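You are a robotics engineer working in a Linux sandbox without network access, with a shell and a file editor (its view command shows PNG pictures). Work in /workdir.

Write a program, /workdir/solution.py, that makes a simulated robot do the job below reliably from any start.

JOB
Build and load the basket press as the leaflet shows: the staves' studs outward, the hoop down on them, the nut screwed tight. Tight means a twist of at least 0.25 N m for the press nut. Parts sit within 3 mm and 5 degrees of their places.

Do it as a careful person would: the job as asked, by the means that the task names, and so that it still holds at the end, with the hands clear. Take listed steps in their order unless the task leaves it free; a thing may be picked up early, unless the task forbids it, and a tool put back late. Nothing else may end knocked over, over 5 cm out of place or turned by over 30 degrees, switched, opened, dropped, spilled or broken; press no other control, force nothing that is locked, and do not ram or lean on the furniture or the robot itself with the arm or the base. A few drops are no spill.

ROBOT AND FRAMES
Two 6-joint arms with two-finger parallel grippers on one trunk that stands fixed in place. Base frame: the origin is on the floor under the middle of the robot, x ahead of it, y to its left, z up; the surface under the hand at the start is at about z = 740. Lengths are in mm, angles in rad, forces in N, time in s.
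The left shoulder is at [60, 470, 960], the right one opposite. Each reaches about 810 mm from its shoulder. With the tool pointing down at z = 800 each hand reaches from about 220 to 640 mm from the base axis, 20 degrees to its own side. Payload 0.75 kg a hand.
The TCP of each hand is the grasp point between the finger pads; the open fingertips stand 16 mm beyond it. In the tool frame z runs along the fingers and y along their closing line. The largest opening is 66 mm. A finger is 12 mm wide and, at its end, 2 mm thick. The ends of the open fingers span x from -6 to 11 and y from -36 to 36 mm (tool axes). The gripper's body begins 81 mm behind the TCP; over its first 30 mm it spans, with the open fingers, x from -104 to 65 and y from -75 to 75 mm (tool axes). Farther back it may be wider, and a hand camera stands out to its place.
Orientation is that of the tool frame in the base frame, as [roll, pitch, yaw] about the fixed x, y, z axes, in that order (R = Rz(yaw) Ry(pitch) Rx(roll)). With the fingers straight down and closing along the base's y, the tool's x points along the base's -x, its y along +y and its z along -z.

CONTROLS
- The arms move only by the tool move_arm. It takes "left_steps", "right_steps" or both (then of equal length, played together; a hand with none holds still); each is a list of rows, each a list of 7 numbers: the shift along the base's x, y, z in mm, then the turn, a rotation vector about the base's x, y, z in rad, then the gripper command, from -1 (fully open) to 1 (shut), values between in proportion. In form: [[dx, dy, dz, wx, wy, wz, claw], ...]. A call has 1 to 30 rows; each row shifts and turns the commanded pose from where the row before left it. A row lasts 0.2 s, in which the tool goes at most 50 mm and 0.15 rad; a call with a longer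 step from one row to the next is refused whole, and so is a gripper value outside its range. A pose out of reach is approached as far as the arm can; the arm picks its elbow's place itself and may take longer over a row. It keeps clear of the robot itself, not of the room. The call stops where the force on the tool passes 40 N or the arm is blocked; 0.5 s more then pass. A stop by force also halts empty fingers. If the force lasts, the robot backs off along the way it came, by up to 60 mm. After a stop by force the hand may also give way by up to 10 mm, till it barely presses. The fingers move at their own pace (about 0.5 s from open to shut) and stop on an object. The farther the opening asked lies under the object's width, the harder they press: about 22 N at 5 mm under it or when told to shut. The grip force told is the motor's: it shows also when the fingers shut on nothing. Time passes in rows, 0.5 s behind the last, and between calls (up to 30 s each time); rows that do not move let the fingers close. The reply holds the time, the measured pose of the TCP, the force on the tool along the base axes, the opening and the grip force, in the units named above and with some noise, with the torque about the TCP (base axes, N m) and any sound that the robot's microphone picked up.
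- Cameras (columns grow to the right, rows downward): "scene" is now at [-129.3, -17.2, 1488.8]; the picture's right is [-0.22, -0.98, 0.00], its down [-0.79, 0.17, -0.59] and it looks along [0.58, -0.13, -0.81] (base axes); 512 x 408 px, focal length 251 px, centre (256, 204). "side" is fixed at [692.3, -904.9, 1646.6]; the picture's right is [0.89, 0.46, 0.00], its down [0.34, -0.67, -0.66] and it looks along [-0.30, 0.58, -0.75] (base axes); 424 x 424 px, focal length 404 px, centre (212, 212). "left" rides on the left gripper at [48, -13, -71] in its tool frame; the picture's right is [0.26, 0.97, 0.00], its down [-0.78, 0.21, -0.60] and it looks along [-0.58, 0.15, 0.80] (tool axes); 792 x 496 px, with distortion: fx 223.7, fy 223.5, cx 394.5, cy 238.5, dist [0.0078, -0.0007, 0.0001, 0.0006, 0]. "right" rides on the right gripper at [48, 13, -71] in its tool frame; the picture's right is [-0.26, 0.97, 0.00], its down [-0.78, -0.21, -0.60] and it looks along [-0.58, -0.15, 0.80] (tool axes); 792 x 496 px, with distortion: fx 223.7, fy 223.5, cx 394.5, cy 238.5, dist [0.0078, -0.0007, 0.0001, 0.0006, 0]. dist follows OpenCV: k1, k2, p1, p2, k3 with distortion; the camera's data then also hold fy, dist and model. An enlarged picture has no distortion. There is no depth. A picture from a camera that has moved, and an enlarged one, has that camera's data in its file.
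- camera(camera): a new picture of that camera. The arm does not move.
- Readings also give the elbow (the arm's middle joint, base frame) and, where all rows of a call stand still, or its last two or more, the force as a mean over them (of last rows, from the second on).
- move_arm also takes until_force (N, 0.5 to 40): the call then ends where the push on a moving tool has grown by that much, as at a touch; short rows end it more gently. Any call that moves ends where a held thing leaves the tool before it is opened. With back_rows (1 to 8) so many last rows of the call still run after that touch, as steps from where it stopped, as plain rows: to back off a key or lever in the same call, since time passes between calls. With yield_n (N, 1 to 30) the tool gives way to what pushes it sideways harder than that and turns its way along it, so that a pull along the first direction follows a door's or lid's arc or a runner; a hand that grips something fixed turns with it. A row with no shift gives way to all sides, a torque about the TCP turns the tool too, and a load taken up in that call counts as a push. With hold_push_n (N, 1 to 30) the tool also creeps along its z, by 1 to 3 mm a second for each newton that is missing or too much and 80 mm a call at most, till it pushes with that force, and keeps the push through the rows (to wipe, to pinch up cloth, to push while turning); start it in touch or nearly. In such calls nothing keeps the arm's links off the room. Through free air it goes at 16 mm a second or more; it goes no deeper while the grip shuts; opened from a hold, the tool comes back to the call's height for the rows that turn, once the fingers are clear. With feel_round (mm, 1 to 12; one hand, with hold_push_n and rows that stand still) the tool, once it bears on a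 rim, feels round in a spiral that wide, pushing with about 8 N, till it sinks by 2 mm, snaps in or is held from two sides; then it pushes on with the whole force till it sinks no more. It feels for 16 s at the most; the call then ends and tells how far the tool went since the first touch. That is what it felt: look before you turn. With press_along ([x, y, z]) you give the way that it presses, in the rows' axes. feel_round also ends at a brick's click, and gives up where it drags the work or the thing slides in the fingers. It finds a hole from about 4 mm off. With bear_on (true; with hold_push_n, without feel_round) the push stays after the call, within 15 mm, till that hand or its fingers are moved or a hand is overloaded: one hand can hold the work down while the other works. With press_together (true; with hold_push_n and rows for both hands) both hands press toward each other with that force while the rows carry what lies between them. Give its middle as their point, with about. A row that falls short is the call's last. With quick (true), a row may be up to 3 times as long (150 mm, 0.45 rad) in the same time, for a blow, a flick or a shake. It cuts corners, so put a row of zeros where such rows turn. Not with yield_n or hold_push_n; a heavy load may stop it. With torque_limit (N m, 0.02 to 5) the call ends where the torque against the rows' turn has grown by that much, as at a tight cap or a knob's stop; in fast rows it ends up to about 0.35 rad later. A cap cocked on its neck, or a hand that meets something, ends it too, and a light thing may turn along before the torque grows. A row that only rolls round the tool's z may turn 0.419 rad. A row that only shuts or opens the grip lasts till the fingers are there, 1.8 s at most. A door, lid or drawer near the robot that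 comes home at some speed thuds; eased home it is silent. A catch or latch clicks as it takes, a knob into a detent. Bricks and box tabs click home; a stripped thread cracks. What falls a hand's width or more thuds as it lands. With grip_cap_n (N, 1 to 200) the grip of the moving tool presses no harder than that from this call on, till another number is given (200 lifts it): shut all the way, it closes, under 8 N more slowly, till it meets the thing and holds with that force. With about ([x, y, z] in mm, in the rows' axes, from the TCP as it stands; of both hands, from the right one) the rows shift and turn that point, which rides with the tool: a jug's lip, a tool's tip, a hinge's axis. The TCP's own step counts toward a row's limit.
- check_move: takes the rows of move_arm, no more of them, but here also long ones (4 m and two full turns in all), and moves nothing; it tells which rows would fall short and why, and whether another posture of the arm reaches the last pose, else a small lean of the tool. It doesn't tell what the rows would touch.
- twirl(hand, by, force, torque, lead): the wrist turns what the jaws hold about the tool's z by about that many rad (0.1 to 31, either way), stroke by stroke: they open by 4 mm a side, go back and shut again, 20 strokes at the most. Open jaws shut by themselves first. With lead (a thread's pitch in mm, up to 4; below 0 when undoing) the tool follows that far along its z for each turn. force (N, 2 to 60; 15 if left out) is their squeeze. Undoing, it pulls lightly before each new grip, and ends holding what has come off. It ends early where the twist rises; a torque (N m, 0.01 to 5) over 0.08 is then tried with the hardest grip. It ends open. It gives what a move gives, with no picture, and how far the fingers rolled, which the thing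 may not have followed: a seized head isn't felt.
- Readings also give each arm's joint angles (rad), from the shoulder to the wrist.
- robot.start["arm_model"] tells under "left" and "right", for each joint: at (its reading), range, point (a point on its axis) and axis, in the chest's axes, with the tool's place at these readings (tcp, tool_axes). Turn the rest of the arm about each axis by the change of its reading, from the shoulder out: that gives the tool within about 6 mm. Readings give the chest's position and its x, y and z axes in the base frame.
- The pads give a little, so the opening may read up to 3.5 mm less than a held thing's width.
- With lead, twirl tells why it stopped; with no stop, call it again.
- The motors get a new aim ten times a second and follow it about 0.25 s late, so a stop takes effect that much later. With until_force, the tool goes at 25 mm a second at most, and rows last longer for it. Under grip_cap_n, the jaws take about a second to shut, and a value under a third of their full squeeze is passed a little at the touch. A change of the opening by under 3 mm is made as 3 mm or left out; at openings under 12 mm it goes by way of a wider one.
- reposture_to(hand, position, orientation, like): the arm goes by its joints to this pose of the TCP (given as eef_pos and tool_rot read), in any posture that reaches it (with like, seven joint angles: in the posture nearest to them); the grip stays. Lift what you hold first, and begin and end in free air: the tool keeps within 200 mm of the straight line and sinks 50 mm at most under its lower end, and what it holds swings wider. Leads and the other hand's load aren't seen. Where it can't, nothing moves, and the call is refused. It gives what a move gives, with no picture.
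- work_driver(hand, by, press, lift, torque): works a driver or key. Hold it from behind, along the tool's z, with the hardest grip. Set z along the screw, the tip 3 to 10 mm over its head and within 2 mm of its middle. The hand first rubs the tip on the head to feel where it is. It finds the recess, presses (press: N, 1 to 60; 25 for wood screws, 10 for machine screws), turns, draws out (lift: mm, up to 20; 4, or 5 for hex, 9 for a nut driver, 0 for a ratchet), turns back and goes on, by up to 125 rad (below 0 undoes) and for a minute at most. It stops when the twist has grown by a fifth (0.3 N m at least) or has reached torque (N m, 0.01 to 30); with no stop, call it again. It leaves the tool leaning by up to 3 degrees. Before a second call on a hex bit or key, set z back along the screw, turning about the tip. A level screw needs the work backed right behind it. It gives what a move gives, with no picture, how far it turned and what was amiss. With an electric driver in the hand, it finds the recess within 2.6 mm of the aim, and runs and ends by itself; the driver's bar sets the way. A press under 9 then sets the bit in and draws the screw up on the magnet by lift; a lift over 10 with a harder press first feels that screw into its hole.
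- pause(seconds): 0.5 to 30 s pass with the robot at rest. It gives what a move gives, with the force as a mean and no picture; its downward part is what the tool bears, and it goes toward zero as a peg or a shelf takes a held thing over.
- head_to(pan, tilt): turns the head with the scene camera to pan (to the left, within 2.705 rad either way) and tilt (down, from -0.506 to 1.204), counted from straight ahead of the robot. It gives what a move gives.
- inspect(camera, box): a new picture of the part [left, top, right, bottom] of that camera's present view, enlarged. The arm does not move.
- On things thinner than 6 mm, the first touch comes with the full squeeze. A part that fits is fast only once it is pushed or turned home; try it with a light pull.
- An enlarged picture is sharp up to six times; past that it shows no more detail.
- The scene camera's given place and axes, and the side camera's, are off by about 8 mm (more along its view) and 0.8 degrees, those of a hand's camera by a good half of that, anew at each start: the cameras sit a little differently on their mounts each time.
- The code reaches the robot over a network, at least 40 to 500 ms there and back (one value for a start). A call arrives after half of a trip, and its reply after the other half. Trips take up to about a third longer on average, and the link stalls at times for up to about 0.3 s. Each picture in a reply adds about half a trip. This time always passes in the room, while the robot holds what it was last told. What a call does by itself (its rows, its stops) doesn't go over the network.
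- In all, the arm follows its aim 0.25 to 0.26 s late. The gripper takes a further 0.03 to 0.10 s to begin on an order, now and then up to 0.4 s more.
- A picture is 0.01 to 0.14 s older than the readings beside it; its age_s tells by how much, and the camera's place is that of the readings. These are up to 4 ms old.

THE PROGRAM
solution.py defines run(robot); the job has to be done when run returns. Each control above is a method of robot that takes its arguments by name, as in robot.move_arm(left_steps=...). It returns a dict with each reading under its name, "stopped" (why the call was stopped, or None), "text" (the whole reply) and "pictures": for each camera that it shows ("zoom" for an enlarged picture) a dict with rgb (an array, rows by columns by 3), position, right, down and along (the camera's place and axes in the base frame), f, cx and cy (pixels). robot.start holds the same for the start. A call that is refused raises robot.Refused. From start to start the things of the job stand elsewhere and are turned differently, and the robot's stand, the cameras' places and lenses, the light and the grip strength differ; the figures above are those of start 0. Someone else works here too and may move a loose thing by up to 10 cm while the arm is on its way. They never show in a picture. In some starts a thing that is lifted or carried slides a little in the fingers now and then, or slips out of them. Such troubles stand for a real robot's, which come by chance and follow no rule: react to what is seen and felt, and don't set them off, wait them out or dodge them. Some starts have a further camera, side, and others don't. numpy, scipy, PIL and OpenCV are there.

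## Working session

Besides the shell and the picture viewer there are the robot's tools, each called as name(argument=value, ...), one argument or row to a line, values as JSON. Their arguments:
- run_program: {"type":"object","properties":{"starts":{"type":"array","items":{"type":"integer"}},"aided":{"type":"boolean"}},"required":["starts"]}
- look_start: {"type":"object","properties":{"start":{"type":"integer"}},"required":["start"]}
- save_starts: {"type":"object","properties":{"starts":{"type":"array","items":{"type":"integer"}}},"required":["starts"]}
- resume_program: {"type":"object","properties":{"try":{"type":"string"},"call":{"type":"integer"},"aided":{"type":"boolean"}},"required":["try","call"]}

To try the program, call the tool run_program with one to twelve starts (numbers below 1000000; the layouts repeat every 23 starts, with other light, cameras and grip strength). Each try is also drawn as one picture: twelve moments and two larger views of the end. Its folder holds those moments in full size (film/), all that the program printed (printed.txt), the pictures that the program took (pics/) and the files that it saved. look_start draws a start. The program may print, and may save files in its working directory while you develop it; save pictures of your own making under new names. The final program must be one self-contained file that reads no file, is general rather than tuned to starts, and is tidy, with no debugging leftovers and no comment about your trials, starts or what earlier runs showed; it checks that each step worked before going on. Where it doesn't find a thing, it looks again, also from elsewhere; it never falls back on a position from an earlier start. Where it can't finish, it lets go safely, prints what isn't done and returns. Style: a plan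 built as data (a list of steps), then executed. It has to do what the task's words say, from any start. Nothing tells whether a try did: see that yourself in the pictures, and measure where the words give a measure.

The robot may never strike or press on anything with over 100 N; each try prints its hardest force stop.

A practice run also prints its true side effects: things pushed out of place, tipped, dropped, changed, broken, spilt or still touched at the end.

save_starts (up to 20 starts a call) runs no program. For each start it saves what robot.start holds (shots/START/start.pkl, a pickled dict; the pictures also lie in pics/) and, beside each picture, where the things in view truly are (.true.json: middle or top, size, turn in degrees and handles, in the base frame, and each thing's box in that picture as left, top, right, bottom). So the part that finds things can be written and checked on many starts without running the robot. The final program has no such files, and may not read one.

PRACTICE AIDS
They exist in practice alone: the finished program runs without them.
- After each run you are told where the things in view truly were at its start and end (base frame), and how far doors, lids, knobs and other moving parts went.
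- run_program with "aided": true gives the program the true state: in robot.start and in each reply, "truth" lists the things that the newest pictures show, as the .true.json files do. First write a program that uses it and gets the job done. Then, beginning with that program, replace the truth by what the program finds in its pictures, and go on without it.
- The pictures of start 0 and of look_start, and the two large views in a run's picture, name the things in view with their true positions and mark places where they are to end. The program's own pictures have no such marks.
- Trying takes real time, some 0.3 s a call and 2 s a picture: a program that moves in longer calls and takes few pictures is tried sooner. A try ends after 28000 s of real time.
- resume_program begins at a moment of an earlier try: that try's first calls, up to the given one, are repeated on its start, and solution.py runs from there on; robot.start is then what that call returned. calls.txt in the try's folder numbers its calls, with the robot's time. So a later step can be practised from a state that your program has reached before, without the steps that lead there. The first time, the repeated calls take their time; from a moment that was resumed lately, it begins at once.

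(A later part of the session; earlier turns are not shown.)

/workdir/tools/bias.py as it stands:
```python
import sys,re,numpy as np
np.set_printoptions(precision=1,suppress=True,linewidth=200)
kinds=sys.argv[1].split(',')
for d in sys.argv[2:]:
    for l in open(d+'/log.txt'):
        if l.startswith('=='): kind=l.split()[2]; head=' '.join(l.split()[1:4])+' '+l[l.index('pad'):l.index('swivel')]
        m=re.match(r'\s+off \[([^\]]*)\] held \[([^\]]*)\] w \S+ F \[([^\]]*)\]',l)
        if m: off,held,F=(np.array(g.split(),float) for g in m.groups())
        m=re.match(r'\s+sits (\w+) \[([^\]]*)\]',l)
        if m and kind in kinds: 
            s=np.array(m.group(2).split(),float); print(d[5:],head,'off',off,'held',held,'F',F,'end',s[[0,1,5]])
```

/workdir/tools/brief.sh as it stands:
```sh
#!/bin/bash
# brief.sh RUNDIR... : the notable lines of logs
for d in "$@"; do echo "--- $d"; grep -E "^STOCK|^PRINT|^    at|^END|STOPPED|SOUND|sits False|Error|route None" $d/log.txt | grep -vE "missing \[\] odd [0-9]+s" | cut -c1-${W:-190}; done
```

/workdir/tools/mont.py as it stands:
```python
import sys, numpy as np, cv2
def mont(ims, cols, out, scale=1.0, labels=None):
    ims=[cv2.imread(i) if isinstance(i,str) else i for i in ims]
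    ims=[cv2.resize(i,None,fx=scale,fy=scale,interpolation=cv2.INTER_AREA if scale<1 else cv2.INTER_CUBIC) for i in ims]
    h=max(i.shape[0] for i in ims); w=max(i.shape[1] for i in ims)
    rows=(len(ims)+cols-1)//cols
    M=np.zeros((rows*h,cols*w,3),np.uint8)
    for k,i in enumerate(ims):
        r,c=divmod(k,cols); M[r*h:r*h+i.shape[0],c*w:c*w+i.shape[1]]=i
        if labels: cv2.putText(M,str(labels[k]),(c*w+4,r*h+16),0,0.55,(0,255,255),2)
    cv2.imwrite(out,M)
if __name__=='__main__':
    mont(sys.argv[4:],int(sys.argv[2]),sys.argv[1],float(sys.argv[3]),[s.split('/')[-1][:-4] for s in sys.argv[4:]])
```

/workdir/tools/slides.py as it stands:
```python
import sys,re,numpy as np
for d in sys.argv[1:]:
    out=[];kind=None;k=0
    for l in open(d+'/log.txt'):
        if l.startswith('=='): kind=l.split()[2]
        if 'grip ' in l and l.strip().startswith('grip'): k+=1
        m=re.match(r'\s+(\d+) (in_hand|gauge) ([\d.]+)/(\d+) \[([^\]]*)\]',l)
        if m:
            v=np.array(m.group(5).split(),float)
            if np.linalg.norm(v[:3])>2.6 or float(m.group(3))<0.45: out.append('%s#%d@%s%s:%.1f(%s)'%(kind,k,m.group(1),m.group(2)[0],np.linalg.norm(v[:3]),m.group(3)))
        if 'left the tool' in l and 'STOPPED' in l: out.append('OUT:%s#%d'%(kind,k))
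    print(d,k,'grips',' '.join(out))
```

run_program(
  starts=[71,72,81,83],
)

```text
start 71: the program ran to its end; ended at 1354 s after 668 calls; force stops 0; side effects: none; picture: runs/027_start71/film.png
truly, at the start (base frame, mm): oak stave middle [526.0, -136.0, 792.0], turned -91.0 degrees; oak stave middle [277.0, -167.0, 792.0], turned -70.0 degrees; oak stave middle [291.0, -299.0, 792.0], turned 4.0 degrees; oak stave middle [580.0, -49.0, 792.0], turned -110.0 degrees; oak stave middle [698.0, 111.0, 792.0], turned 126.0 degrees; oak stave middle [598.0, -263.0, 792.0], turned -117.0 degrees; oak stave middle [463.0, 213.0, 792.0], turned -68.0 degrees; oak stave middle [320.0, -135.0, 792.0], turned 103.0 degrees; iron hoop middle [530.0, -430.0, 748.0], turned 88.0 degrees; pomace parcel middle [338.0, -25.0, 780.0], turned -84.0 degrees; half board middle [300.0, -379.0, 753.0], turned -103.0 degrees; press block middle [532.0, -581.0, 753.0], turned 88.0 degrees; pomace parcel middle [310.0, 216.0, 780.0], turned -96.0 degrees; half board middle [394.0, -552.0, 753.0], turned -108.0 degrees; press block middle [454.0, -714.0, 753.0], turned -121.0 degrees; press nut middle [260.0, 55.0, 756.0], turned -123.0 degrees
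truly, at the end (base frame, mm): oak stave middle [472.0, -208.0, 842.0], turned 135.0 degrees; oak stave middle [430.0, -190.0, 842.0], turned -180.0 degrees; oak stave middle [472.0, -292.0, 842.0], turned 45.0 degrees; oak stave middle [430.0, -309.0, 842.0], turned 0.0 degrees; oak stave middle [388.0, -292.0, 842.0], turned -45.0 degrees; oak stave middle [388.0, -208.0, 842.0], turned -135.0 degrees; oak stave middle [371.0, -250.0, 842.0], turned -90.0 degrees; oak stave middle [490.0, -250.0, 842.0], turned 90.0 degrees; iron hoop middle [430.0, -249.0, 872.0], turned -90.0 degrees; pomace parcel middle [457.0, -250.0, 830.0], turned -90.0 degrees; half board middle [456.0, -249.0, 883.0], turned -90.0 degrees; press block middle [432.0, -271.0, 895.0], turned 90.0 degrees; pomace parcel middle [404.0, -250.0, 830.0], turned 90.0 degrees; half board middle [406.0, -250.0, 883.0], turned 90.0 degrees; press block middle [429.0, -227.0, 895.0], turned 91.0 degrees; press nut middle [430.0, -250.0, 924.0], turned -177.0 degrees
The press is built and the nut is tight.

start 72: the program ran to its end; ended at 2162 s after 1015 calls; force stops 0; side effects: none; picture: runs/027_start72/film.png
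truly, at the start (base frame, mm): oak stave middle [636.0, -87.0, 792.0], turned -159.0 degrees; oak stave middle [552.0, -137.0, 792.0], turned -20.0 degrees; oak stave middle [718.0, 104.0, 792.0], turned -14.0 degrees; oak stave middle [619.0, -295.0, 792.0], turned 135.0 degrees; oak stave middle [593.0, -183.0, 792.0], turned -168.0 degrees; oak stave middle [607.0, 16.0, 792.0], turned 102.0 degrees; oak stave middle [372.0, 128.0, 792.0], turned 5.0 degrees; oak stave middle [361.0, -287.0, 792.0], turned -100.0 degrees; iron hoop middle [585.0, -495.0, 748.0], turned -83.0 degrees; pomace parcel middle [338.0, 46.0, 780.0], turned -137.0 degrees; half board middle [389.0, -430.0, 753.0], turned -8.0 degrees; press block middle [397.0, -719.0, 753.0], turned 83.0 degrees; pomace parcel middle [419.0, 215.0, 780.0], turned -57.0 degrees; half board middle [409.0, -570.0, 753.0], turned 153.0 degrees; press block middle [506.0, -718.0, 753.0], turned 39.0 degrees; press nut middle [377.0, -117.0, 756.0], turned -89.0 degrees
truly, at the end (base frame, mm): oak stave middle [438.0, -208.0, 842.0], turned -135.0 degrees; oak stave middle [523.0, -292.0, 842.0], turned 45.0 degrees; oak stave middle [420.0, -250.0, 842.0], turned -90.0 degrees; oak stave middle [480.0, -191.0, 842.0], turned 180.0 degrees; oak stave middle [522.0, -208.0, 842.0], turned 135.0 degrees; oak stave middle [438.0, -293.0, 842.0], turned -45.0 degrees; oak stave middle [480.0, -310.0, 842.0], turned 0.0 degrees; oak stave middle [540.0, -250.0, 842.0], turned 90.0 degrees; iron hoop middle [480.0, -251.0, 872.0], turned 90.0 degrees; pomace parcel middle [508.0, -250.0, 830.0], turned -88.0 degrees; half board middle [454.0, -251.0, 883.0], turned 92.0 degrees; press block middle [481.0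, -272.0, 895.0], turned -90.0 degrees; pomace parcel middle [453.0, -250.0, 830.0], turned 90.0 degrees; half board middle [508.0, -250.0, 883.0], turned -90.0 degrees; press block middle [480.0, -227.0, 895.0], turned 90.0 degrees; press nut middle [480.0, -250.0, 924.0], turned -176.0 degrees
Trouble: the block has shifted too far in the fingers
Trouble: no block can be reached
The press is built and the nut is tight.

start 81: the program ran to its end; ended at 2226 s after 1086 calls; force stops 0; side effects: none; picture: runs/027_start81/film.png
truly, at the start (base frame, mm): oak stave middle [450.0, 383.0, 792.0], turned -115.0 degrees; oak stave middle [638.0, 216.0, 792.0], turned -8.0 degrees; oak stave middle [357.0, 153.0, 792.0], turned -162.0 degrees; oak stave middle [569.0, -197.0, 792.0], turned -84.0 degrees; oak stave middle [584.0, 71.0, 792.0], turned -53.0 degrees; oak stave middle [662.0, -8.0, 792.0], turned 3.0 degrees; oak stave middle [433.0, 252.0, 792.0], turned 64.0 degrees; oak stave middle [629.0, 411.0, 792.0], turned -33.0 degrees; iron hoop middle [701.0, -367.0, 748.0], turned 121.0 degrees; pomace parcel middle [332.0, 29.0, 780.0], turned -161.0 degrees; half board middle [503.0, -304.0, 753.0], turned -41.0 degrees; press block middle [346.0, -293.0, 753.0], turned -163.0 degrees; pomace parcel middle [334.0, 277.0, 780.0], turned -118.0 degrees; half board middle [487.0, -544.0, 753.0], turned 37.0 degrees; press block middle [354.0, -407.0, 753.0], turned 56.0 degrees; press nut middle [376.0, -151.0, 756.0], turned 74.0 degrees
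truly, at the end (base frame, mm): oak stave middle [522.0, -92.0, 842.0], turned 45.0 degrees; oak stave middle [438.0, -92.0, 842.0], turned -45.0 degrees; oak stave middle [438.0, -8.0, 842.0], turned -135.0 degrees; oak stave middle [480.0, 9.0, 842.0], turned -180.0 degrees; oak stave middle [420.0, -50.0, 842.0], turned -90.0 degrees; oak stave middle [540.0, -50.0, 842.0], turned 90.0 degrees; oak stave middle [522.0, -8.0, 842.0], turned 135.0 degrees; oak stave middle [480.0, -109.0, 842.0], turned 0.0 degrees; iron hoop middle [480.0, -49.0, 872.0], turned -91.0 degrees; pomace parcel middle [508.0, -51.0, 830.0], turned -89.0 degrees; half board middle [507.0, -49.0, 883.0], turned -90.0 degrees; press block middle [479.0, -28.0, 895.0], turned -91.0 degrees; pomace parcel middle [453.0, -48.0, 830.0], turned 90.0 degrees; half board middle [456.0, -49.0, 883.0], turned 90.0 degrees; press block middle [482.0, -70.0, 895.0], turned -90.0 degrees; press nut middle [480.0, -50.0, 924.0], turned -171.0 degrees
Trouble: the stave cannot be brought to its place
Trouble: no hoop can be reached
Trouble: no hoop can be reached
Trouble: the board has shifted too far in the fingers
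Trouble: the board has shifted too far in the fingers
The press is built and the nut is tight.

start 83: the program ran to its end; ended at 1871 s after 1018 calls; force stops 0; side effects: none; picture: runs/027_start83/film.png
truly, at the start (base frame, mm): oak stave middle [616.0, 197.0, 792.0], turned 12.0 degrees; oak stave middle [629.0, 247.0, 792.0], turned 21.0 degrees; oak stave middle [247.0, -109.0, 792.0], turned 78.0 degrees; oak stave middle [529.0, -275.0, 792.0], turned 136.0 degrees; oak stave middle [381.0, 233.0, 792.0], turned -72.0 degrees; oak stave middle [554.0, -3.0, 792.0], turned -110.0 degrees; oak stave middle [313.0, -132.0, 792.0], turned -6.0 degrees; oak stave middle [375.0, 323.0, 792.0], turned 2.0 degrees; iron hoop middle [501.0, -445.0, 748.0], turned -89.0 degrees; pomace parcel middle [645.0, 81.0, 780.0], turned 72.0 degrees; half board middle [368.0, -308.0, 753.0], turned -89.0 degrees; press block middle [515.0, -602.0, 753.0], turned -158.0 degrees; pomace parcel middle [319.0, 126.0, 780.0], turned -96.0 degrees; half board middle [274.0, -437.0, 753.0], turned -98.0 degrees; press block middle [277.0, -622.0, 753.0], turned -96.0 degrees; press nut middle [277.0, -308.0, 756.0], turned 132.0 degrees
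truly, at the end (base frame, mm): oak stave middle [370.0, -150.0, 842.0], turned -90.0 degrees; oak stave middle [388.0, -192.0, 842.0], turned -45.0 degrees; oak stave middle [430.0, -91.0, 842.0], turned 180.0 degrees; oak stave middle [472.0, -108.0, 842.0], turned 135.0 degrees; oak stave middle [472.0, -192.0, 842.0], turned 45.0 degrees; oak stave middle [430.0, -210.0, 842.0], turned 0.0 degrees; oak stave middle [489.0, -150.0, 842.0], turned 90.0 degrees; oak stave middle [388.0, -108.0, 842.0], turned -135.0 degrees; iron hoop middle [428.0, -150.0, 872.0], turned 89.0 degrees; pomace parcel middle [402.0, -150.0, 830.0], turned 90.0 degrees; half board middle [455.0, -150.0, 883.0], turned -90.0 degrees; press block middle [432.0, -171.0, 895.0], turned -90.0 degrees; pomace parcel middle [458.0, -152.0, 830.0], turned -91.0 degrees; half board middle [405.0, -149.0, 883.0], turned 90.0 degrees; press block middle [429.0, -128.0, 895.0], turned 89.0 degrees; press nut middle [430.0, -150.0, 924.0], turned -161.0 degrees
Trouble: the parcel is not seen well in the fingers
Trouble: the parcel has shifted too far in the fingers
Trouble: the stave does not go into its place
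The press is built and the nut is tight.
```

```bash
cd /workdir; python3 tools/bias.py block runs/018_start24 runs/022_start50 runs/023_start5[24] runs/027* | sed 's/held.*F//' | cut -c1-150; python3 tools/slides.py runs/027* | cut -c1-500; W=150 tools/brief.sh runs/027*
```

```text
018_start24 618 block 0 pad [  0. -21.  24.] lean 1  off [-0.2 -0.4  0.6  0.7  0.5 -0.2]  [-0.8 -0.9  6.2] end [ 0.2 -2.1 -3.4]
018_start24 655 block 1 pad [  0. -21.  24.] lean 1  off [ 0.6 -1.1  0.5 -0.4 -0.4 -0.2]  [-1.1 -0.5  7.5] end [ 1.  -0.5  0.9]
022_start50 651 block 0 pad [  0. -21.  24.] lean 1  off [-0.3 -1.1  1.1 -0.4  0.3 -0. ]  [3.2 2.6 0.5] end [-0.1 -0.9 -0.2]
022_start50 677 block 1 pad [  0. -21.  24.] lean 1  off [ 1.  -0.7  0.2  0.3  0.  -0.1]  [-1.2 -1.8  7.7] end [ 0.8 -0.9 -0.1]
023_start52 645 block 0 pad [  0. -21.  24.] lean 1  off [-0.   0.2  0.9  0.5  0.1 -0. ]  [-2.1 -1.2  5.2] end [-0.6  0.   0. ]
023_start52 666 block 1 pad [ 0. 21. 24.] lean 1  off [-0.5 -0.2  2.  -1.5  0.6 -0.2]  [0.3 0.5 9.7] end [ 0.3 -0.4  0. ]
023_start54 548 block 0 pad [ 0. 21. 24.] lean 1  off [ 1.1 -0.8  2.3 -0.  -0.4  0. ]  [1.9 3.3 0.7] end [3.6 2.1 0.4]
023_start54 583 block 0 pad [ 0. 21. 24.] lean 15  off [ 0.1 -0.3  0.1  0.1 -0.   0.2]  [-0.4  2.1  9.5] end [ 0.5 -0.6  0.4]
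023_start54 605 block 1 pad [ 0. 21. 24.] lean 1  off [ 1.1  0.8 -0.2 -0.   0.  -0.1]  [0.7 0.5 3.1] end [ 1.   0.7 -0.2]
027_start71 463 block 0 pad [  0. -21.  24.] lean 1  off [-0.5  0.2  1.1 -0.4 -0.2  0.1]  [-4.6 -2.1  2.4] end [-0.7  0.4  0.3]
027_start71 484 block 1 pad [  0. -21.  24.] lean 1  off [-0.4 -0.3  0.7 -0.  -0.1  0. ]  [5.3 1.8 0.3] end [-0.2 -0.5  0.4]
027_start72 584 block 0 pad [  0. -21.  24.] lean 1  off [-0.5  1.  -0.  -0.2  0.1  0. ]  [ 0.8  0.1 11.5] end [0.5 0.2 3.6]
027_start72 606 block 0 pad [ 0. 21. 24.] lean 1  off [-1.   0.3  0.4  0.3  0.6  0. ]  [4.7 2.6 0.8] end [-1.1  0.3  0.2]
027_start72 816 block 1 pad [ 0. 21. 24.] lean 1  off [-0.8 -0.1  0.8 -2.1 -1.8 -0.7]  [-4.9 -2.8  0.7] end [ 0.5  0.  -0.3]
027_start81 848 block 0 pad [  0. -21.  24.] lean 15  off [-0.1 -0.4 -0.1 -0.1 -0.4 -0.1]  [-3.4 -5.5  0.7] end [-0.2 -0.6  0.1]
027_start81 880 block 1 pad [ 0. 21. 24.] lean 15  off [ 1.  -0.4  0.8 -0.1 -0.  -0.1]  [ 1.7  2.1 10.1] end [ 1.2 -0.9 -0. ]
027_start83 803 block 0 pad [  0. -21.  24.] lean 1  off [-1.  -0.5  0.5  0.2 -0.3 -0.1]  [-1.1  0.6  5.4] end [-0.9 -0.7 -0.4]
027_start83 827 block 1 pad [ 0. 21. 24.] lean 1  off [-0.2  1.3  0.5 -0.8  0.5  0. ]  [0.3 0.2 9.1] end [-0.3  1.6  0.1]
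runs/027_start71 32 grips stave#5@199g:2.8(0.78) stave#12@357i:2.7(0.85)
runs/027_start72 36 grips parcel#3@148i:3.3(0.59) stave#7@242i:2.7(0.72) stave#7@306g:3.5(0.69) stave#14@473i:5.0(0.80) board#18@577g:3.2(0.52)
runs/027_start81 38 grips stave#1@108i:3.2(0.87) stave#11@369i:3.1(0.72) stave#15@487i:5.9(0.73) stave#16@503i:2.7(0.80)
runs/027_start83 37 grips parcel#2@135i:0.6(0.12) parcel#2@137i:2.1(0.25) parcel#3@200g:5.3(0.41) parcel#3@202g:2.1(0.43) stave#8@363g:5.1(0.81) stave#8@370g:3.7(0.72) stave#10@406g:3.4(0.69) stave#11@429g:2.9(0.66) board#21@794g:3.6(0.61) board#21@796g:3.3(0.70)
--- runs/027_start71
   STOPPED 655 stopped in row 13 (right hand): the torque grew by the amount asked; the commanded pose is now the measured one
PRINT The press is built and the nut is tight.
END 668 calls t=1354 real 761
--- runs/027_start72
      sits False [ 0.5  0.2 -0.2 -0.3 -0.3  3.6]
PRINT Trouble: the block has shifted too far in the fingers
    at holding < insert < carry_out < fill < attempt
STOCK 2 9 views missing ['block'] odd 9s
STOCK 3 17 views missing ['block'] odd 16s
STOCK 4 16 views missing ['block'] odd 21s
PRINT Trouble: no block can be reached
    at fill < attempt
   STOPPED 1001 stopped in row 13 (right hand): the torque grew by the amount asked; the commanded pose is now the measured one
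PRINT The press is built and the nut is tight.
END 1015 calls t=2162 real 1218
--- runs/027_start81
STOCK 1 9 views missing [] odd hoop[ 704. -378.  738.]~hoop[-12.   4.  -2.   0.  -0. 180.] 38s
PRINT Trouble: the stave cannot be brought to its place
    at approach < carry_out < fill < attempt
PRINT Trouble: no hoop can be reached
    at fill < attempt
PRINT Trouble: no hoop can be reached
    at fill < attempt
PRINT Trouble: the board has shifted too far in the fingers
    at holding < insert < carry_out < fill < attempt
PRINT Trouble: the board has shifted too far in the fingers
    at holding < insert < carry_out < fill < attempt
   STOPPED 1067 stopped in row 16 (right hand): the torque grew by the amount asked; the commanded pose is now the measured one
PRINT The press is built and the nut is tight.
END 1086 calls t=2226 real 1231
--- runs/027_start83
PRINT Trouble: the parcel is not seen well in the fingers
    at watch < set_down < carry_out < fill < attempt
STOCK 2 9 views missing [] odd parcel[641.  64. 740.]~parcel[-17.  -1.  -0.  -0.  -0.  30.] 18s
PRINT Trouble: the parcel has shifted too far in the fingers
    at holding < insert < carry_out < fill < attempt
STOCK 3 9 views missing [] odd parcel[641.  64. 740.]~parcel[-18.  -1.   0.  -0.   0.  32.] 16s
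PRINT Trouble: the stave does not go into its place
    at insert < carry_out < fill < attempt
   STOPPED 1004 stopped in row 12 (right hand): the torque grew by the amount asked; the commanded pose is now the measured one
PRINT The press is built and the nut is tight.
END 1018 calls t=1871 real 1084
```

```bash
cd /workdir; sed -n '/^== 584 block/,/^== 816/p' runs/027_start72/log.txt | cut -c1-200; echo; grep -B12 "board has shifted" runs/027_start81/log.txt | cut -c1-200 | grep -v "^##"
```

```text
== 584 block 0 right from [ 504. -722.  739.] to [ 479. -232.  882.] more 0 cost 1.2 w 26 pad [  0. -21.  24.] lean 1 swivel 0.00 0.2s
   586 locate 0.73/145 [-0.6 -1.2  1.3  0.3 -0.1 -0.3]
      grip 590 w 24.8 F [-4.5  2.2  0.1]
   592 in_hand 0.75/105 [-0.6 -0.2 -1.7  1.1 -1.8 -0.1]
   595 gauge 0.87/104 [-0.3 -0.6  0.6  1.1  0.  -0.1] | 0.46/724 [-0.4  0.4  0.4 -0.3 -0.2  0.1]
      off [-11.   -0.5  31.7   0.4   0.2  -0.1] held [-1.  -1.7  0.5 -1.8  1.1  0.1] w 24.8 F [-0.4  0.7  1.2]
   599 gauge 0.80/105 [ 0.5 -0.2 -0.4 -0.7  0.4 -0.3] | 0.49/767 [-0.2  0.7  0.7 -0.  -0.2  0.1]
      off [ 1.   0.8  7.   0.4 -1.8  0.2] held [-0.1 -1.   1.  -1.4 -0.7  0.3] w 24.8 F [ 1.6 -0.6  0.7]
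   601 gauge 0.80/88 [-0.3 -0.2 -0.1 -0.5 -0.3 -0.4] | 0.50/747 [-0.2  0.8  0.3  0.  -0.   0.1]
      off [-0.5  1.  -0.  -0.2  0.1  0. ] held [-0.1 -1.4  1.  -1.6 -0.5  0.4] w 24.8 F [ 0.8  0.1 11.5]
   606 confirm 0.37/1245 [-0.2  0.5  1.1 -0.2 -0.3  0.1] | 0.78/122 [ 0.5  0.3 -0.2 -0.3 -0.3  3.6]
      sits False [ 0.5  0.2 -0.2 -0.3 -0.3  3.6]
== 606 block 0 right from [ 479. -233.  882.] to [ 479. -232.  882.] more 0 cost 2.0 w 26 pad [ 0. 21. 24.] lean 1 swivel 0.00 0.1s
   609 locate 0.71/144 [ 0.5  0.1  1.7 -0.  -0.1  0.2]
      grip 612 w 24.8 F [3.3 1.3 6.5]
   614 in_hand 0.79/106 [ 0.5 -0.1  0.8  1.  -0.8 -0.1]
   617 gauge 0.84/103 [-0.6 -0.7 -0.3  1.   1.8 -0. ] | 0.36/707 [-0.8  0.8  1.5 -0.2 -0.1  0.1]
      off [13.  -1.5 31.6 -1.7  0.1 -0.2] held [ 1.1 -0.4 -0.1 -1.  -1.   0. ] w 24.8 F [-0.3  0.9  0.7]
   620 gauge 0.78/79 [ 0.4 -0.1  0.2 -0.8 -1.6  0. ] | 0.37/732 [-0.3 -0.5  0.5 -0.   0.4  0.1]
      off [-1.9  2.3  8.3  1.5  1.5  0.3] held [-0.2 -0.1 -0.9  0.6  0.8 -0. ] w 24.8 F [1.  1.5 1.7]
   622 gauge 0.81/96 [ 0.2 -0.4 -0.7 -0.8 -0.6 -0.2] | 0.35/718 [ 0.3 -0.6  0.4  0.1  0.1  0.1]
      off [-1.   0.3  0.4  0.3  0.6  0. ] held [ 0.1 -0.  -0.4  1.2  0.8  0.1] w 24.8 F [4.7 2.6 0.8]
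   627 confirm 0.36/1196 [ 0.3 -0.7  1.1  0.2  0.3  0.1] | 0.76/128 [-1.   0.2 -0.2  0.3  0.4  0.2]
      sits True [-1.1  0.3  0.   0.   0.   0.2]
## 627 fill block 0 t=1287
== 627 block 1 right from [ 395. -723.  739.] to [ 480. -275.  882.] more 0 cost 1.2 w 26 pad [  0. -21.  24.] lean 1 swivel 0.00 0.1s
   630 locate 0.67/145 [-0.7 -0.7  1.4 -0.2  0.2  0.4]
      grip 635 w 25.0 F [ 1.7 -1.1  0.4]
   637 in_hand 0.76/105 [ 1.2 -0.3 -0.1  0.5  0.5  1.1]
   639 gauge 0.84/106 [ 0.2  0.4 -0.   0.4 -0.4  0.8] | 0.41/726 [-0.2 -0.5  0.1  0.   0.2  0.1]
      off [-12.9   2.2  31.5  -0.3  -0.4   0.2] held [ 0.5  1.4  0.1  0.   0.4 -0.8] w 25.0 F [-5.  -2.3 -0.6]
   642 gauge 0.83/106 [ 0.5 -0.3  0.   0.7  1.2  0.7] | 0.34/752 [-0.3 -0.3  0.7 -0.1  0.2 -0.1]
      off [ 0.1 -0.9 14.3  0.7  0.2  0.4] held [-0.4  2.4  0.5  1.2  0.7 -0.7] w 25.0 F [-2.1 -1.1 13.8]
   644 gauge 0.80/103 [-0.7 -0.5 -0.3  0.7  0.2  0.8] | 0.37/779 [-0.4 -0.7  1.1  0.   0.2  0.1]
      off [-0.7 -0.6 22.5  1.1  0.2  0.1] held [-0.4  1.9  0.9  1.5  0.7 -0.8] w 25.0 F [ 0.2  0.6 -2.3]
   648 gauge 0.83/106 [ 0.4 -0.4 -0.1  0.9  1.1  0.2] | 0.33/742 [-0.5 -0.3  1.  -0.1  0.1 -0.1]
      off [-0.3 -0.7 14.2  0.7  0.4  1. ] held [-0.7  2.7  1.5  2.6  0.9 -0.2] w 24.8 F [ 0.1 -0.5 14.4]
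   650 gauge 0.82/104 [-0.2  0.  -0.2  1.   0.1  0.1] | 0.37/779 [-0.4 -0.2  1.1 -0.1  0.2 -0.1]
      off [-0.3  0.6 22.5  1.   0.5  1. ] held [-0.3  2.5  1.7  2.7  1.  -0.1] w 24.8 F [ 0.2 -0.1 -3. ]
   653 gauge 0.84/127 [-0.3 -0.2  0.1  1.4  3.8 -0.7] | 0.32/703 [-1.5 -0.5  1.2 -0.2 -0.1  0. ]
      off [ 0.4  0.9 12.9  3.4  0.7  0.4] held [-1.   3.6  3.3  6.5  1.4  0.6] w 25.0 F [0.3 0.2 6.2]
   655 gauge 0.80/127 [-0.2 -0.2  0.4  1.4  0.3 -0.8] | 0.35/775 [-0.7 -0.4  0.8 -0.2  0.  -0. ]
      off [-1.2  1.1 22.5  3.8  0.6  0.6] held [-1.1  3.6  3.   6.8  1.5  0.7] w 24.8 F [ 0.5 -1.  -2.9]
   658 gauge 0.76/129 [ 0.5 -0.1 -1.   1.6  3.9 -1. ] | 0.31/660 [-0.4 -0.1  0.6 -0.2  0.  -0.1]
      off [ 0.2  0.3 12.9  3.2 -0.1 -0. ] held [-1.1  5.4  5.7 10.7  1.7  1. ] w 24.8 F [2.1 0.6 6.8]
   660 gauge 0.73/130 [-0.1  0.1 -0.1 -1.2  1.2 -0.5] | 0.33/675 [-0.7 -0.3  1.  -0.3  0.  -0. ]
      off [ 0.9  2.5 22.9  4.4 -3.  -0.3] held [ 0.2  5.7  6.4 11.9 -1.1  0.6] w 24.8 F [ 0.2  0.6 -3.2]
   663 gauge 0.74/133 [-0.3 -0.5  0.6  1.5  3.7 -0.8] | 0.28/544 [-0.8 -0.2  0.4 -0.2  0.1  0. ]
      off [-1.9  0.6 14.   2.9  2.5 -0.3] held [-1.3  6.5  7.5 15.6  1.6  0.6] w 24.8 F [ 1.2 -0.3  5.7]
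   665 gauge 0.77/133 [-0.2  0.1 -0.4 -1.   0.6 -0.3] | 0.30/587 [-0.5 -0.4  0.6 -0.3  0.1 -0.1]
      off [-0.2  1.9 22.5  3.8 -0.4 -0.2] held [ 0.3  6.5  8.2 16.3 -1.   0.4] w 24.8 F [ 0.  -0.6 -2.1]
   669 gauge 0.80/141 [-0.1  0.1 -0.3 -0.7  5.1 -0.3] | 0.30/458 [-0.4 -0.4  0.4 -0.1  0.   0.1]
      off [-0.6  1.8  9.2  4.8  0.4 -0.4] held [ 0.1  7.7 11.  21.3 -0.7  0.4] w 24.8 F [-0.1 -1.5  0.9]
PRINT Trouble: the block has shifted too far in the fingers
    at holding < insert < carry_out < fill < attempt
STOCK 2 9 views missing ['block'] odd 9s
STOCK 3 17 views missing ['block'] odd 16s
STOCK 4 16 views missing ['block'] odd 21s
PRINT Trouble: no block can be reached
    at fill < attempt
STOCK 5 9 views missing [] odd 11s
== 816 block 1 right from [ 392. -722.  741.] to [ 480. -275.  882.] more 0 cost 1.2 w 26 pad [ 0. 21. 24.] lean 1 swivel 0.00 0.2s

      off [ 0.9  0.   0.5 -0.2  0.2  0.4] held [-0.8 -0.8 -0.7 -0.2  0.   0.2] w 5.6 F [ 0.7 -1.1  0.3]
   634 gauge 0.88/166 [-0.5 -0.4 -0.5  0.1 -0.1 -0.1] | 0.63/858 [ 0.2  0.2  0.1  0.1 -0.2 -0.3]
      off [ 0.7  0.3  0.2 -0.   0.3  0.2] held [-0.1 -0.6 -0.7 -0.  -0.1  0.1] w 5.6 F [-4.2  3.9  1.5]
   639 confirm 0.65/1043 [ 0.   0.6 -0.5  0.  -0.2 -0.3] | 0.88/237 [ 0.5  0.4  0.6  0.3 -0.1 -0.1]
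      sits True [ 0.5  0.4  0.   0.   0.  -0.1]
== 639 board 1 right from [ 489. -551.  739.] to [509. -57. 870.] more 0 cost 1.0 w 13.4 pad [ 0. -2. 21.] lean 30 swivel 0.00 0.1s
   642 locate 0.62/231 [-2.2  2.   0.5 -0.8 -0.5  0.1]
      grip 646 w 12.9 F [ 0.3 -1.1  4.4]
   648 in_hand 0.66/224 [-1.  -0.   0.3 -0.3  0.4 -0.2]
   651 gauge 0.61/201 [ 0.  -0.9  0.7 -0.5 -0.4 -0.3] | 0.52/389 [ 0.1  0.8 -0.1  0.  -0.   0. ]
      off [ 1.  11.5 38.6  0.   0.3  0.3] held [ 0.7  1.3 -0.3 -0.1  0.3  0.5] w 12.9 F [ 6.3  7.1 -0.3]
PRINT Trouble: the board has shifted too far in the fingers
    at holding < insert < carry_out < fill < attempt
STOCK 5 9 views missing [] odd 13s
== 713 board 1 right from [ 488. -550.  739.] to [509. -57. 870.] more 0 cost 1.2 w 13.4 pad [ 0. -2. 21.] lean 30 swivel 0.00 0.1s
   717 locate 0.74/226 [-0.3 -0.  -0.  -0.4  0.6 -0.1]
      grip 720 w 12.9 F [ 1.8 -1.1  5.5]
   722 in_hand 0.67/122 [-0.2  0.2  0.3 -0.4 -0.3 -0.1]
   725 gauge 0.78/127 [-0.1  1.   1.1  0.8 -0.1  0.4] | 0.70/133 [ 0.1  0.  -1.4  0.1  0.  -0.3]
      off [-3.3 13.5 40.1 -0.3  1.1  0.7] held [ 0.7  0.3 -1.3 -0.4  0.8  0.1] w 12.9 F [ 0.5 -0.4  1.3]
PRINT Trouble: the board has shifted too far in the fingers
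```

```bash
cd /workdir; grep -B7 -A2 "stave cannot be brought" runs/027_start81/log.txt | cut -c1-200; grep -E -A1 "no hoop|^## .*hoop" runs/027_start81/log.txt | cut -c1-200; grep "^== .* hoop" runs/027_start81/log.txt | cut -c1-200;  sed -n '/^== .* parcel 0/,/^## .* stave 7/p' runs/027_start83/log.txt | cut -c1-170 | head -50
```

```text
   424 confirm 0.54/933 [ 0.7  0.4 -0.2  0.1 -0.1  0.1] | 0.84/177 [-0.   0.2 -0.4 -0.1  0.4 -0.2]
      sits True [-0.4  0.1  0.   0.   0.  -0.2]
## 424 fill stave 0 t=879
== 424 stave 3 left from [646. 215. 738.] to [443. -97. 790.] more 0 cost 2.6 w 10 pad [ 0.  0. 92.] lean 30 swivel 0.00 0.5s
   426 locate 0.67/161 [-0.7 -3.1  3.2 -0.4 -0.1  0.3]
      grip 430 w 9.0 F [ 0.4 -0.5  1. ]
   432 in_hand 0.70/96 [ 0.1 -0.3  1.3 -1.8  2.2 -1.6]
PRINT Trouble: the stave cannot be brought to its place
    at approach < carry_out < fill < attempt
STOCK 2 9 views missing [] odd 12s
## 516 fill hoop 0 t=1058
PRINT Trouble: no hoop can be reached
    at fill < attempt
--
PRINT Trouble: no hoop can be reached
    at fill < attempt
== 588 hoop 0 right from [ 702. -373.  741.] to [320. 120. 740.] more 1 cost 3.5 w 3 pad [ -0. -64.  10.] lean 15 swivel 0.00 0.7s
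== 607 hoop 0 left from [320. 117. 741.] to [484. -56. 864.] more 0 cost 1.0 w 6 pad [77.  0. 10.] lean 30 swivel 0.00 0.2s
== 121 parcel 0 left from [649.  81. 740.] to [360.  60. 740.] more 1 cost 8.4 w 36.4 pad [ 0.  0. 71.] lean 45 swivel 0.67 0.5s
   124 locate 0.54/232 [-0.  -1.6 -0.4  0.2  0.3  1. ]
      settle False 5 [ -4.9  10.8 -10.4  -1.4  -0.9   0.8]
      grip 133 w 44.1 F [4.8 0.8 9.9]
   135 in_hand 0.12/208 [ 0.2  0.5 -0.2  1.  -0.8  0.7] | 0.30/77 [-2.9 -0.3  1.9  0.1 -1.6  1.9] | 0.31/77 [-3.2 -0.3 -2.9 -0.4  0.6  2.3] | 0.29/83 [ 0.7 -0.6 -8.6 -0.4
   137 in_hand 0.25/204 [-0.1  0.9  1.9 -0.3  0.1 -1.6] | 0.36/82 [-0.8 -1.   2.2 -0.3 -4.   3.1] | 0.35/82 [ 1.8 -0.9 -3.6 -0.4 -3.4  2.8] | 0.29/75 [ 0.  -1.5 -5.9 -0.6
PRINT Trouble: the parcel is not seen well in the fingers
    at watch < set_down < carry_out < fill < attempt
STOCK 2 9 views missing [] odd parcel[641.  64. 740.]~parcel[-17.  -1.  -0.  -0.  -0.  30.] 18s
== 184 parcel 0 left from [641.  64. 740.] to [ 406. -150.  790.] more 0 cost 5.0 w 36.4 pad [15.  0. 76.] lean 45 swivel 0.22 0.6s
   186 locate 0.59/235 [-0.9 -1.5  0.1  0.3  0.4  1.7]
      grip 190 w 39.5 F [ 8.1 -3.2  0.2]
   192 in_hand 0.53/245 [ 0.5  0.5  0.3  7.  -0.4  7. ]
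   194 gauge 0.51/246 [ 1.4  0.  -1.6  6.3 -0.1  5.6] | 0.26/124 [ 0.8 -1.6  5.  -1.7  5.3  0.2] | 0.12/110 [-3.  -2.  -0.   0.1 -1.8  1.2] | 0.13/116 [-2.1 -1.2  1.7  0.
      off [ 3.6 17.1 31.   0.7 -0.2  1.4] held [ 2.4  2.8 -0.3  0.5  0.1 -8.4] w 39.5 F [-0.5  0.7 -0.1]
   200 gauge 0.41/251 [ 2.8 -1.4 -4.3  3.9 -0.5  3. ] | 0.40/144 [ 0.4  0.2 -1.4  0.2  4.6  1.2] | 0.37/134 [-0.6 -0.7  1.   0.2  3.9 -0.4] | 0.34/133 [ 2.3 -0.6 -1.4  0.
      off [ 3.4  1.7 17.1  0.2  0.7  3.5] held [ 7.1  3.4  0.7  0.7  0.3 -4.9] w 39.5 F [-4.9  9.5  7.9]
   202 gauge 0.43/248 [-0.9 -1.9 -0.4  4.   0.9  2.3] | 0.44/142 [-0.6 -0.4 -4.   1.8  4.   5.8] | 0.23/75 [-3.4 -1.4  1.4  0.4 -1.  -0.6] | 0.18/91 [-0.6 -0.9 -3.1 -0.1 
      off [ 5.6  2.  21.6  0.9 -0.7  4.1] held [ 8.2  4.1  1.5  1.2 -0.8 -4.4] w 39.5 F [ 2.1 -3.1 -3.8]
PRINT Trouble: the parcel has shifted too far in the fingers
    at holding < insert < carry_out < fill < attempt
STOCK 3 9 views missing [] odd parcel[641.  64. 740.]~parcel[-18.  -1.   0.  -0.   0.  32.] 16s
== 261 parcel 0 left from [641.  64. 740.] to [360.  60. 740.] more 1 cost 6.0 w 36.4 pad [15.  0. 71.] lean 45 swivel 0.22 0.5s
   264 locate 0.57/234 [ 0.6 -1.3 -0.3  0.4  0.6  1.3]
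      grip 267 w 38.8 F [-6.3  4.   1.2]
   269 in_hand 0.52/245 [ 1.  -0.3 -0.4  5.2 -0.4  6.3]
   271 in_hand 0.53/244 [-0.2 -0.6  0.1  5.1 -0.1  6.1]
   278 locate 0.62/236 [ 1.5 -0.8 -0.3  0.3  0.2 -0.7]
== 278 parcel 0 right from [361.  60. 740.] to [ 406. -150.  790.] more 0 cost 1.5 w 36.4 pad [-15.   0.  71.] lean 30 swivel 0.00 0.3s
   283 locate 0.60/242 [-0.3  3.3  0.3 -0.2 -0.1 -0.4]
      grip 286 w 36.5 F [-1.3 -2.3  2.9]
   288 in_hand 0.56/229 [ 0.4 -0.5 -0.2 -0.6  0.   0.2]
   290 gauge 0.56/223 [ 0.2  0.1  0.1 -0.5  0.1  0.2] | 0.68/388 [ 0.2  0.  -0.3 -0.1 -0.   0.1]
      off [-2.  17.2 33.  -0.1  0.4 -0.1] held [-0.8  0.8 -0.2  0.5  0.2  0.1] w 36.5 F [ 0.1  0.  -1.3]
   297 gauge 0.58/228 [ 0.  -0.2 -0.2 -0.7  0.1 -0.1] | 0.70/488 [-0.  -0.   0.1 -0.  -0.   0. ]
      off [ 1.1 -0.3  9.1 -0.1 -0.1  0.7] held [-1.1  0.6 -0.   0.5  0.3  0.5] w 36.5 F [ 0.6  0.9 -1.5]
   299 gauge 0.54/204 [-0.2 -0.4  0.3 -0.9  0.  -0. ] | 0.69/489 [ 0.  -0.3  0.1  0.  -0.1  0. ]
      off [ 1.6 -0.3 -0.3  0.5  0.  -0.1] held [-0.8  0.7 -0.2  0.8  0.3  0.5] w 36.5 F [-0.7 -1.6  8.8]
   301 gauge 0.54/204 [ 0.2  0.3 -0.1 -0.6  0.2  0.1] | 0.70/481 [ 0.1  0.4 -0.   0.  -0.   0. ]
      off [ 1.2  0.6  6.3  0.6  0.3 -0.1] held [-1.2  1.1 -0.3  0.6  0.4  0.2] w 36.5 F [ 1.9  0.8 -4.7]
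   304 gauge 0.57/197 [-0.2 -0.1 -0.  -0.7 -0.1  0.1] | 0.70/490 [ 0.1 -0.1  0.2  0.  -0.1  0. ]
      off [ 0.8  0.5 -0.1  0.2 -0.3  0.2] held [-0.8  0.7 -0.1  0.6  0.3  0.3] w 36.5 F [-0.6 -0.7  4.1]
   309 confirm 0.64/589 [-0.   0.2  0.3  0.1 -0.2  0.1] | 0.63/212 [ 0.2  0.4 -0.6 -0.1 -0.4 -0. ]
      sits True [ 0.5  0.3  0.   0.   0.  -0. ]
## 309 fill stave 7 t=627
```

```bash
cd /workdir; python3 tools/mont.py /tmp/m.png 2 1.0 runs/027_start72/o0644_gauge.jpg runs/027_start81/o0725_gauge.jpg runs/027_start83/o0135_in_hand.jpg runs/027_start83/o0137_in_hand.jpg
```

```text
(no output)
```

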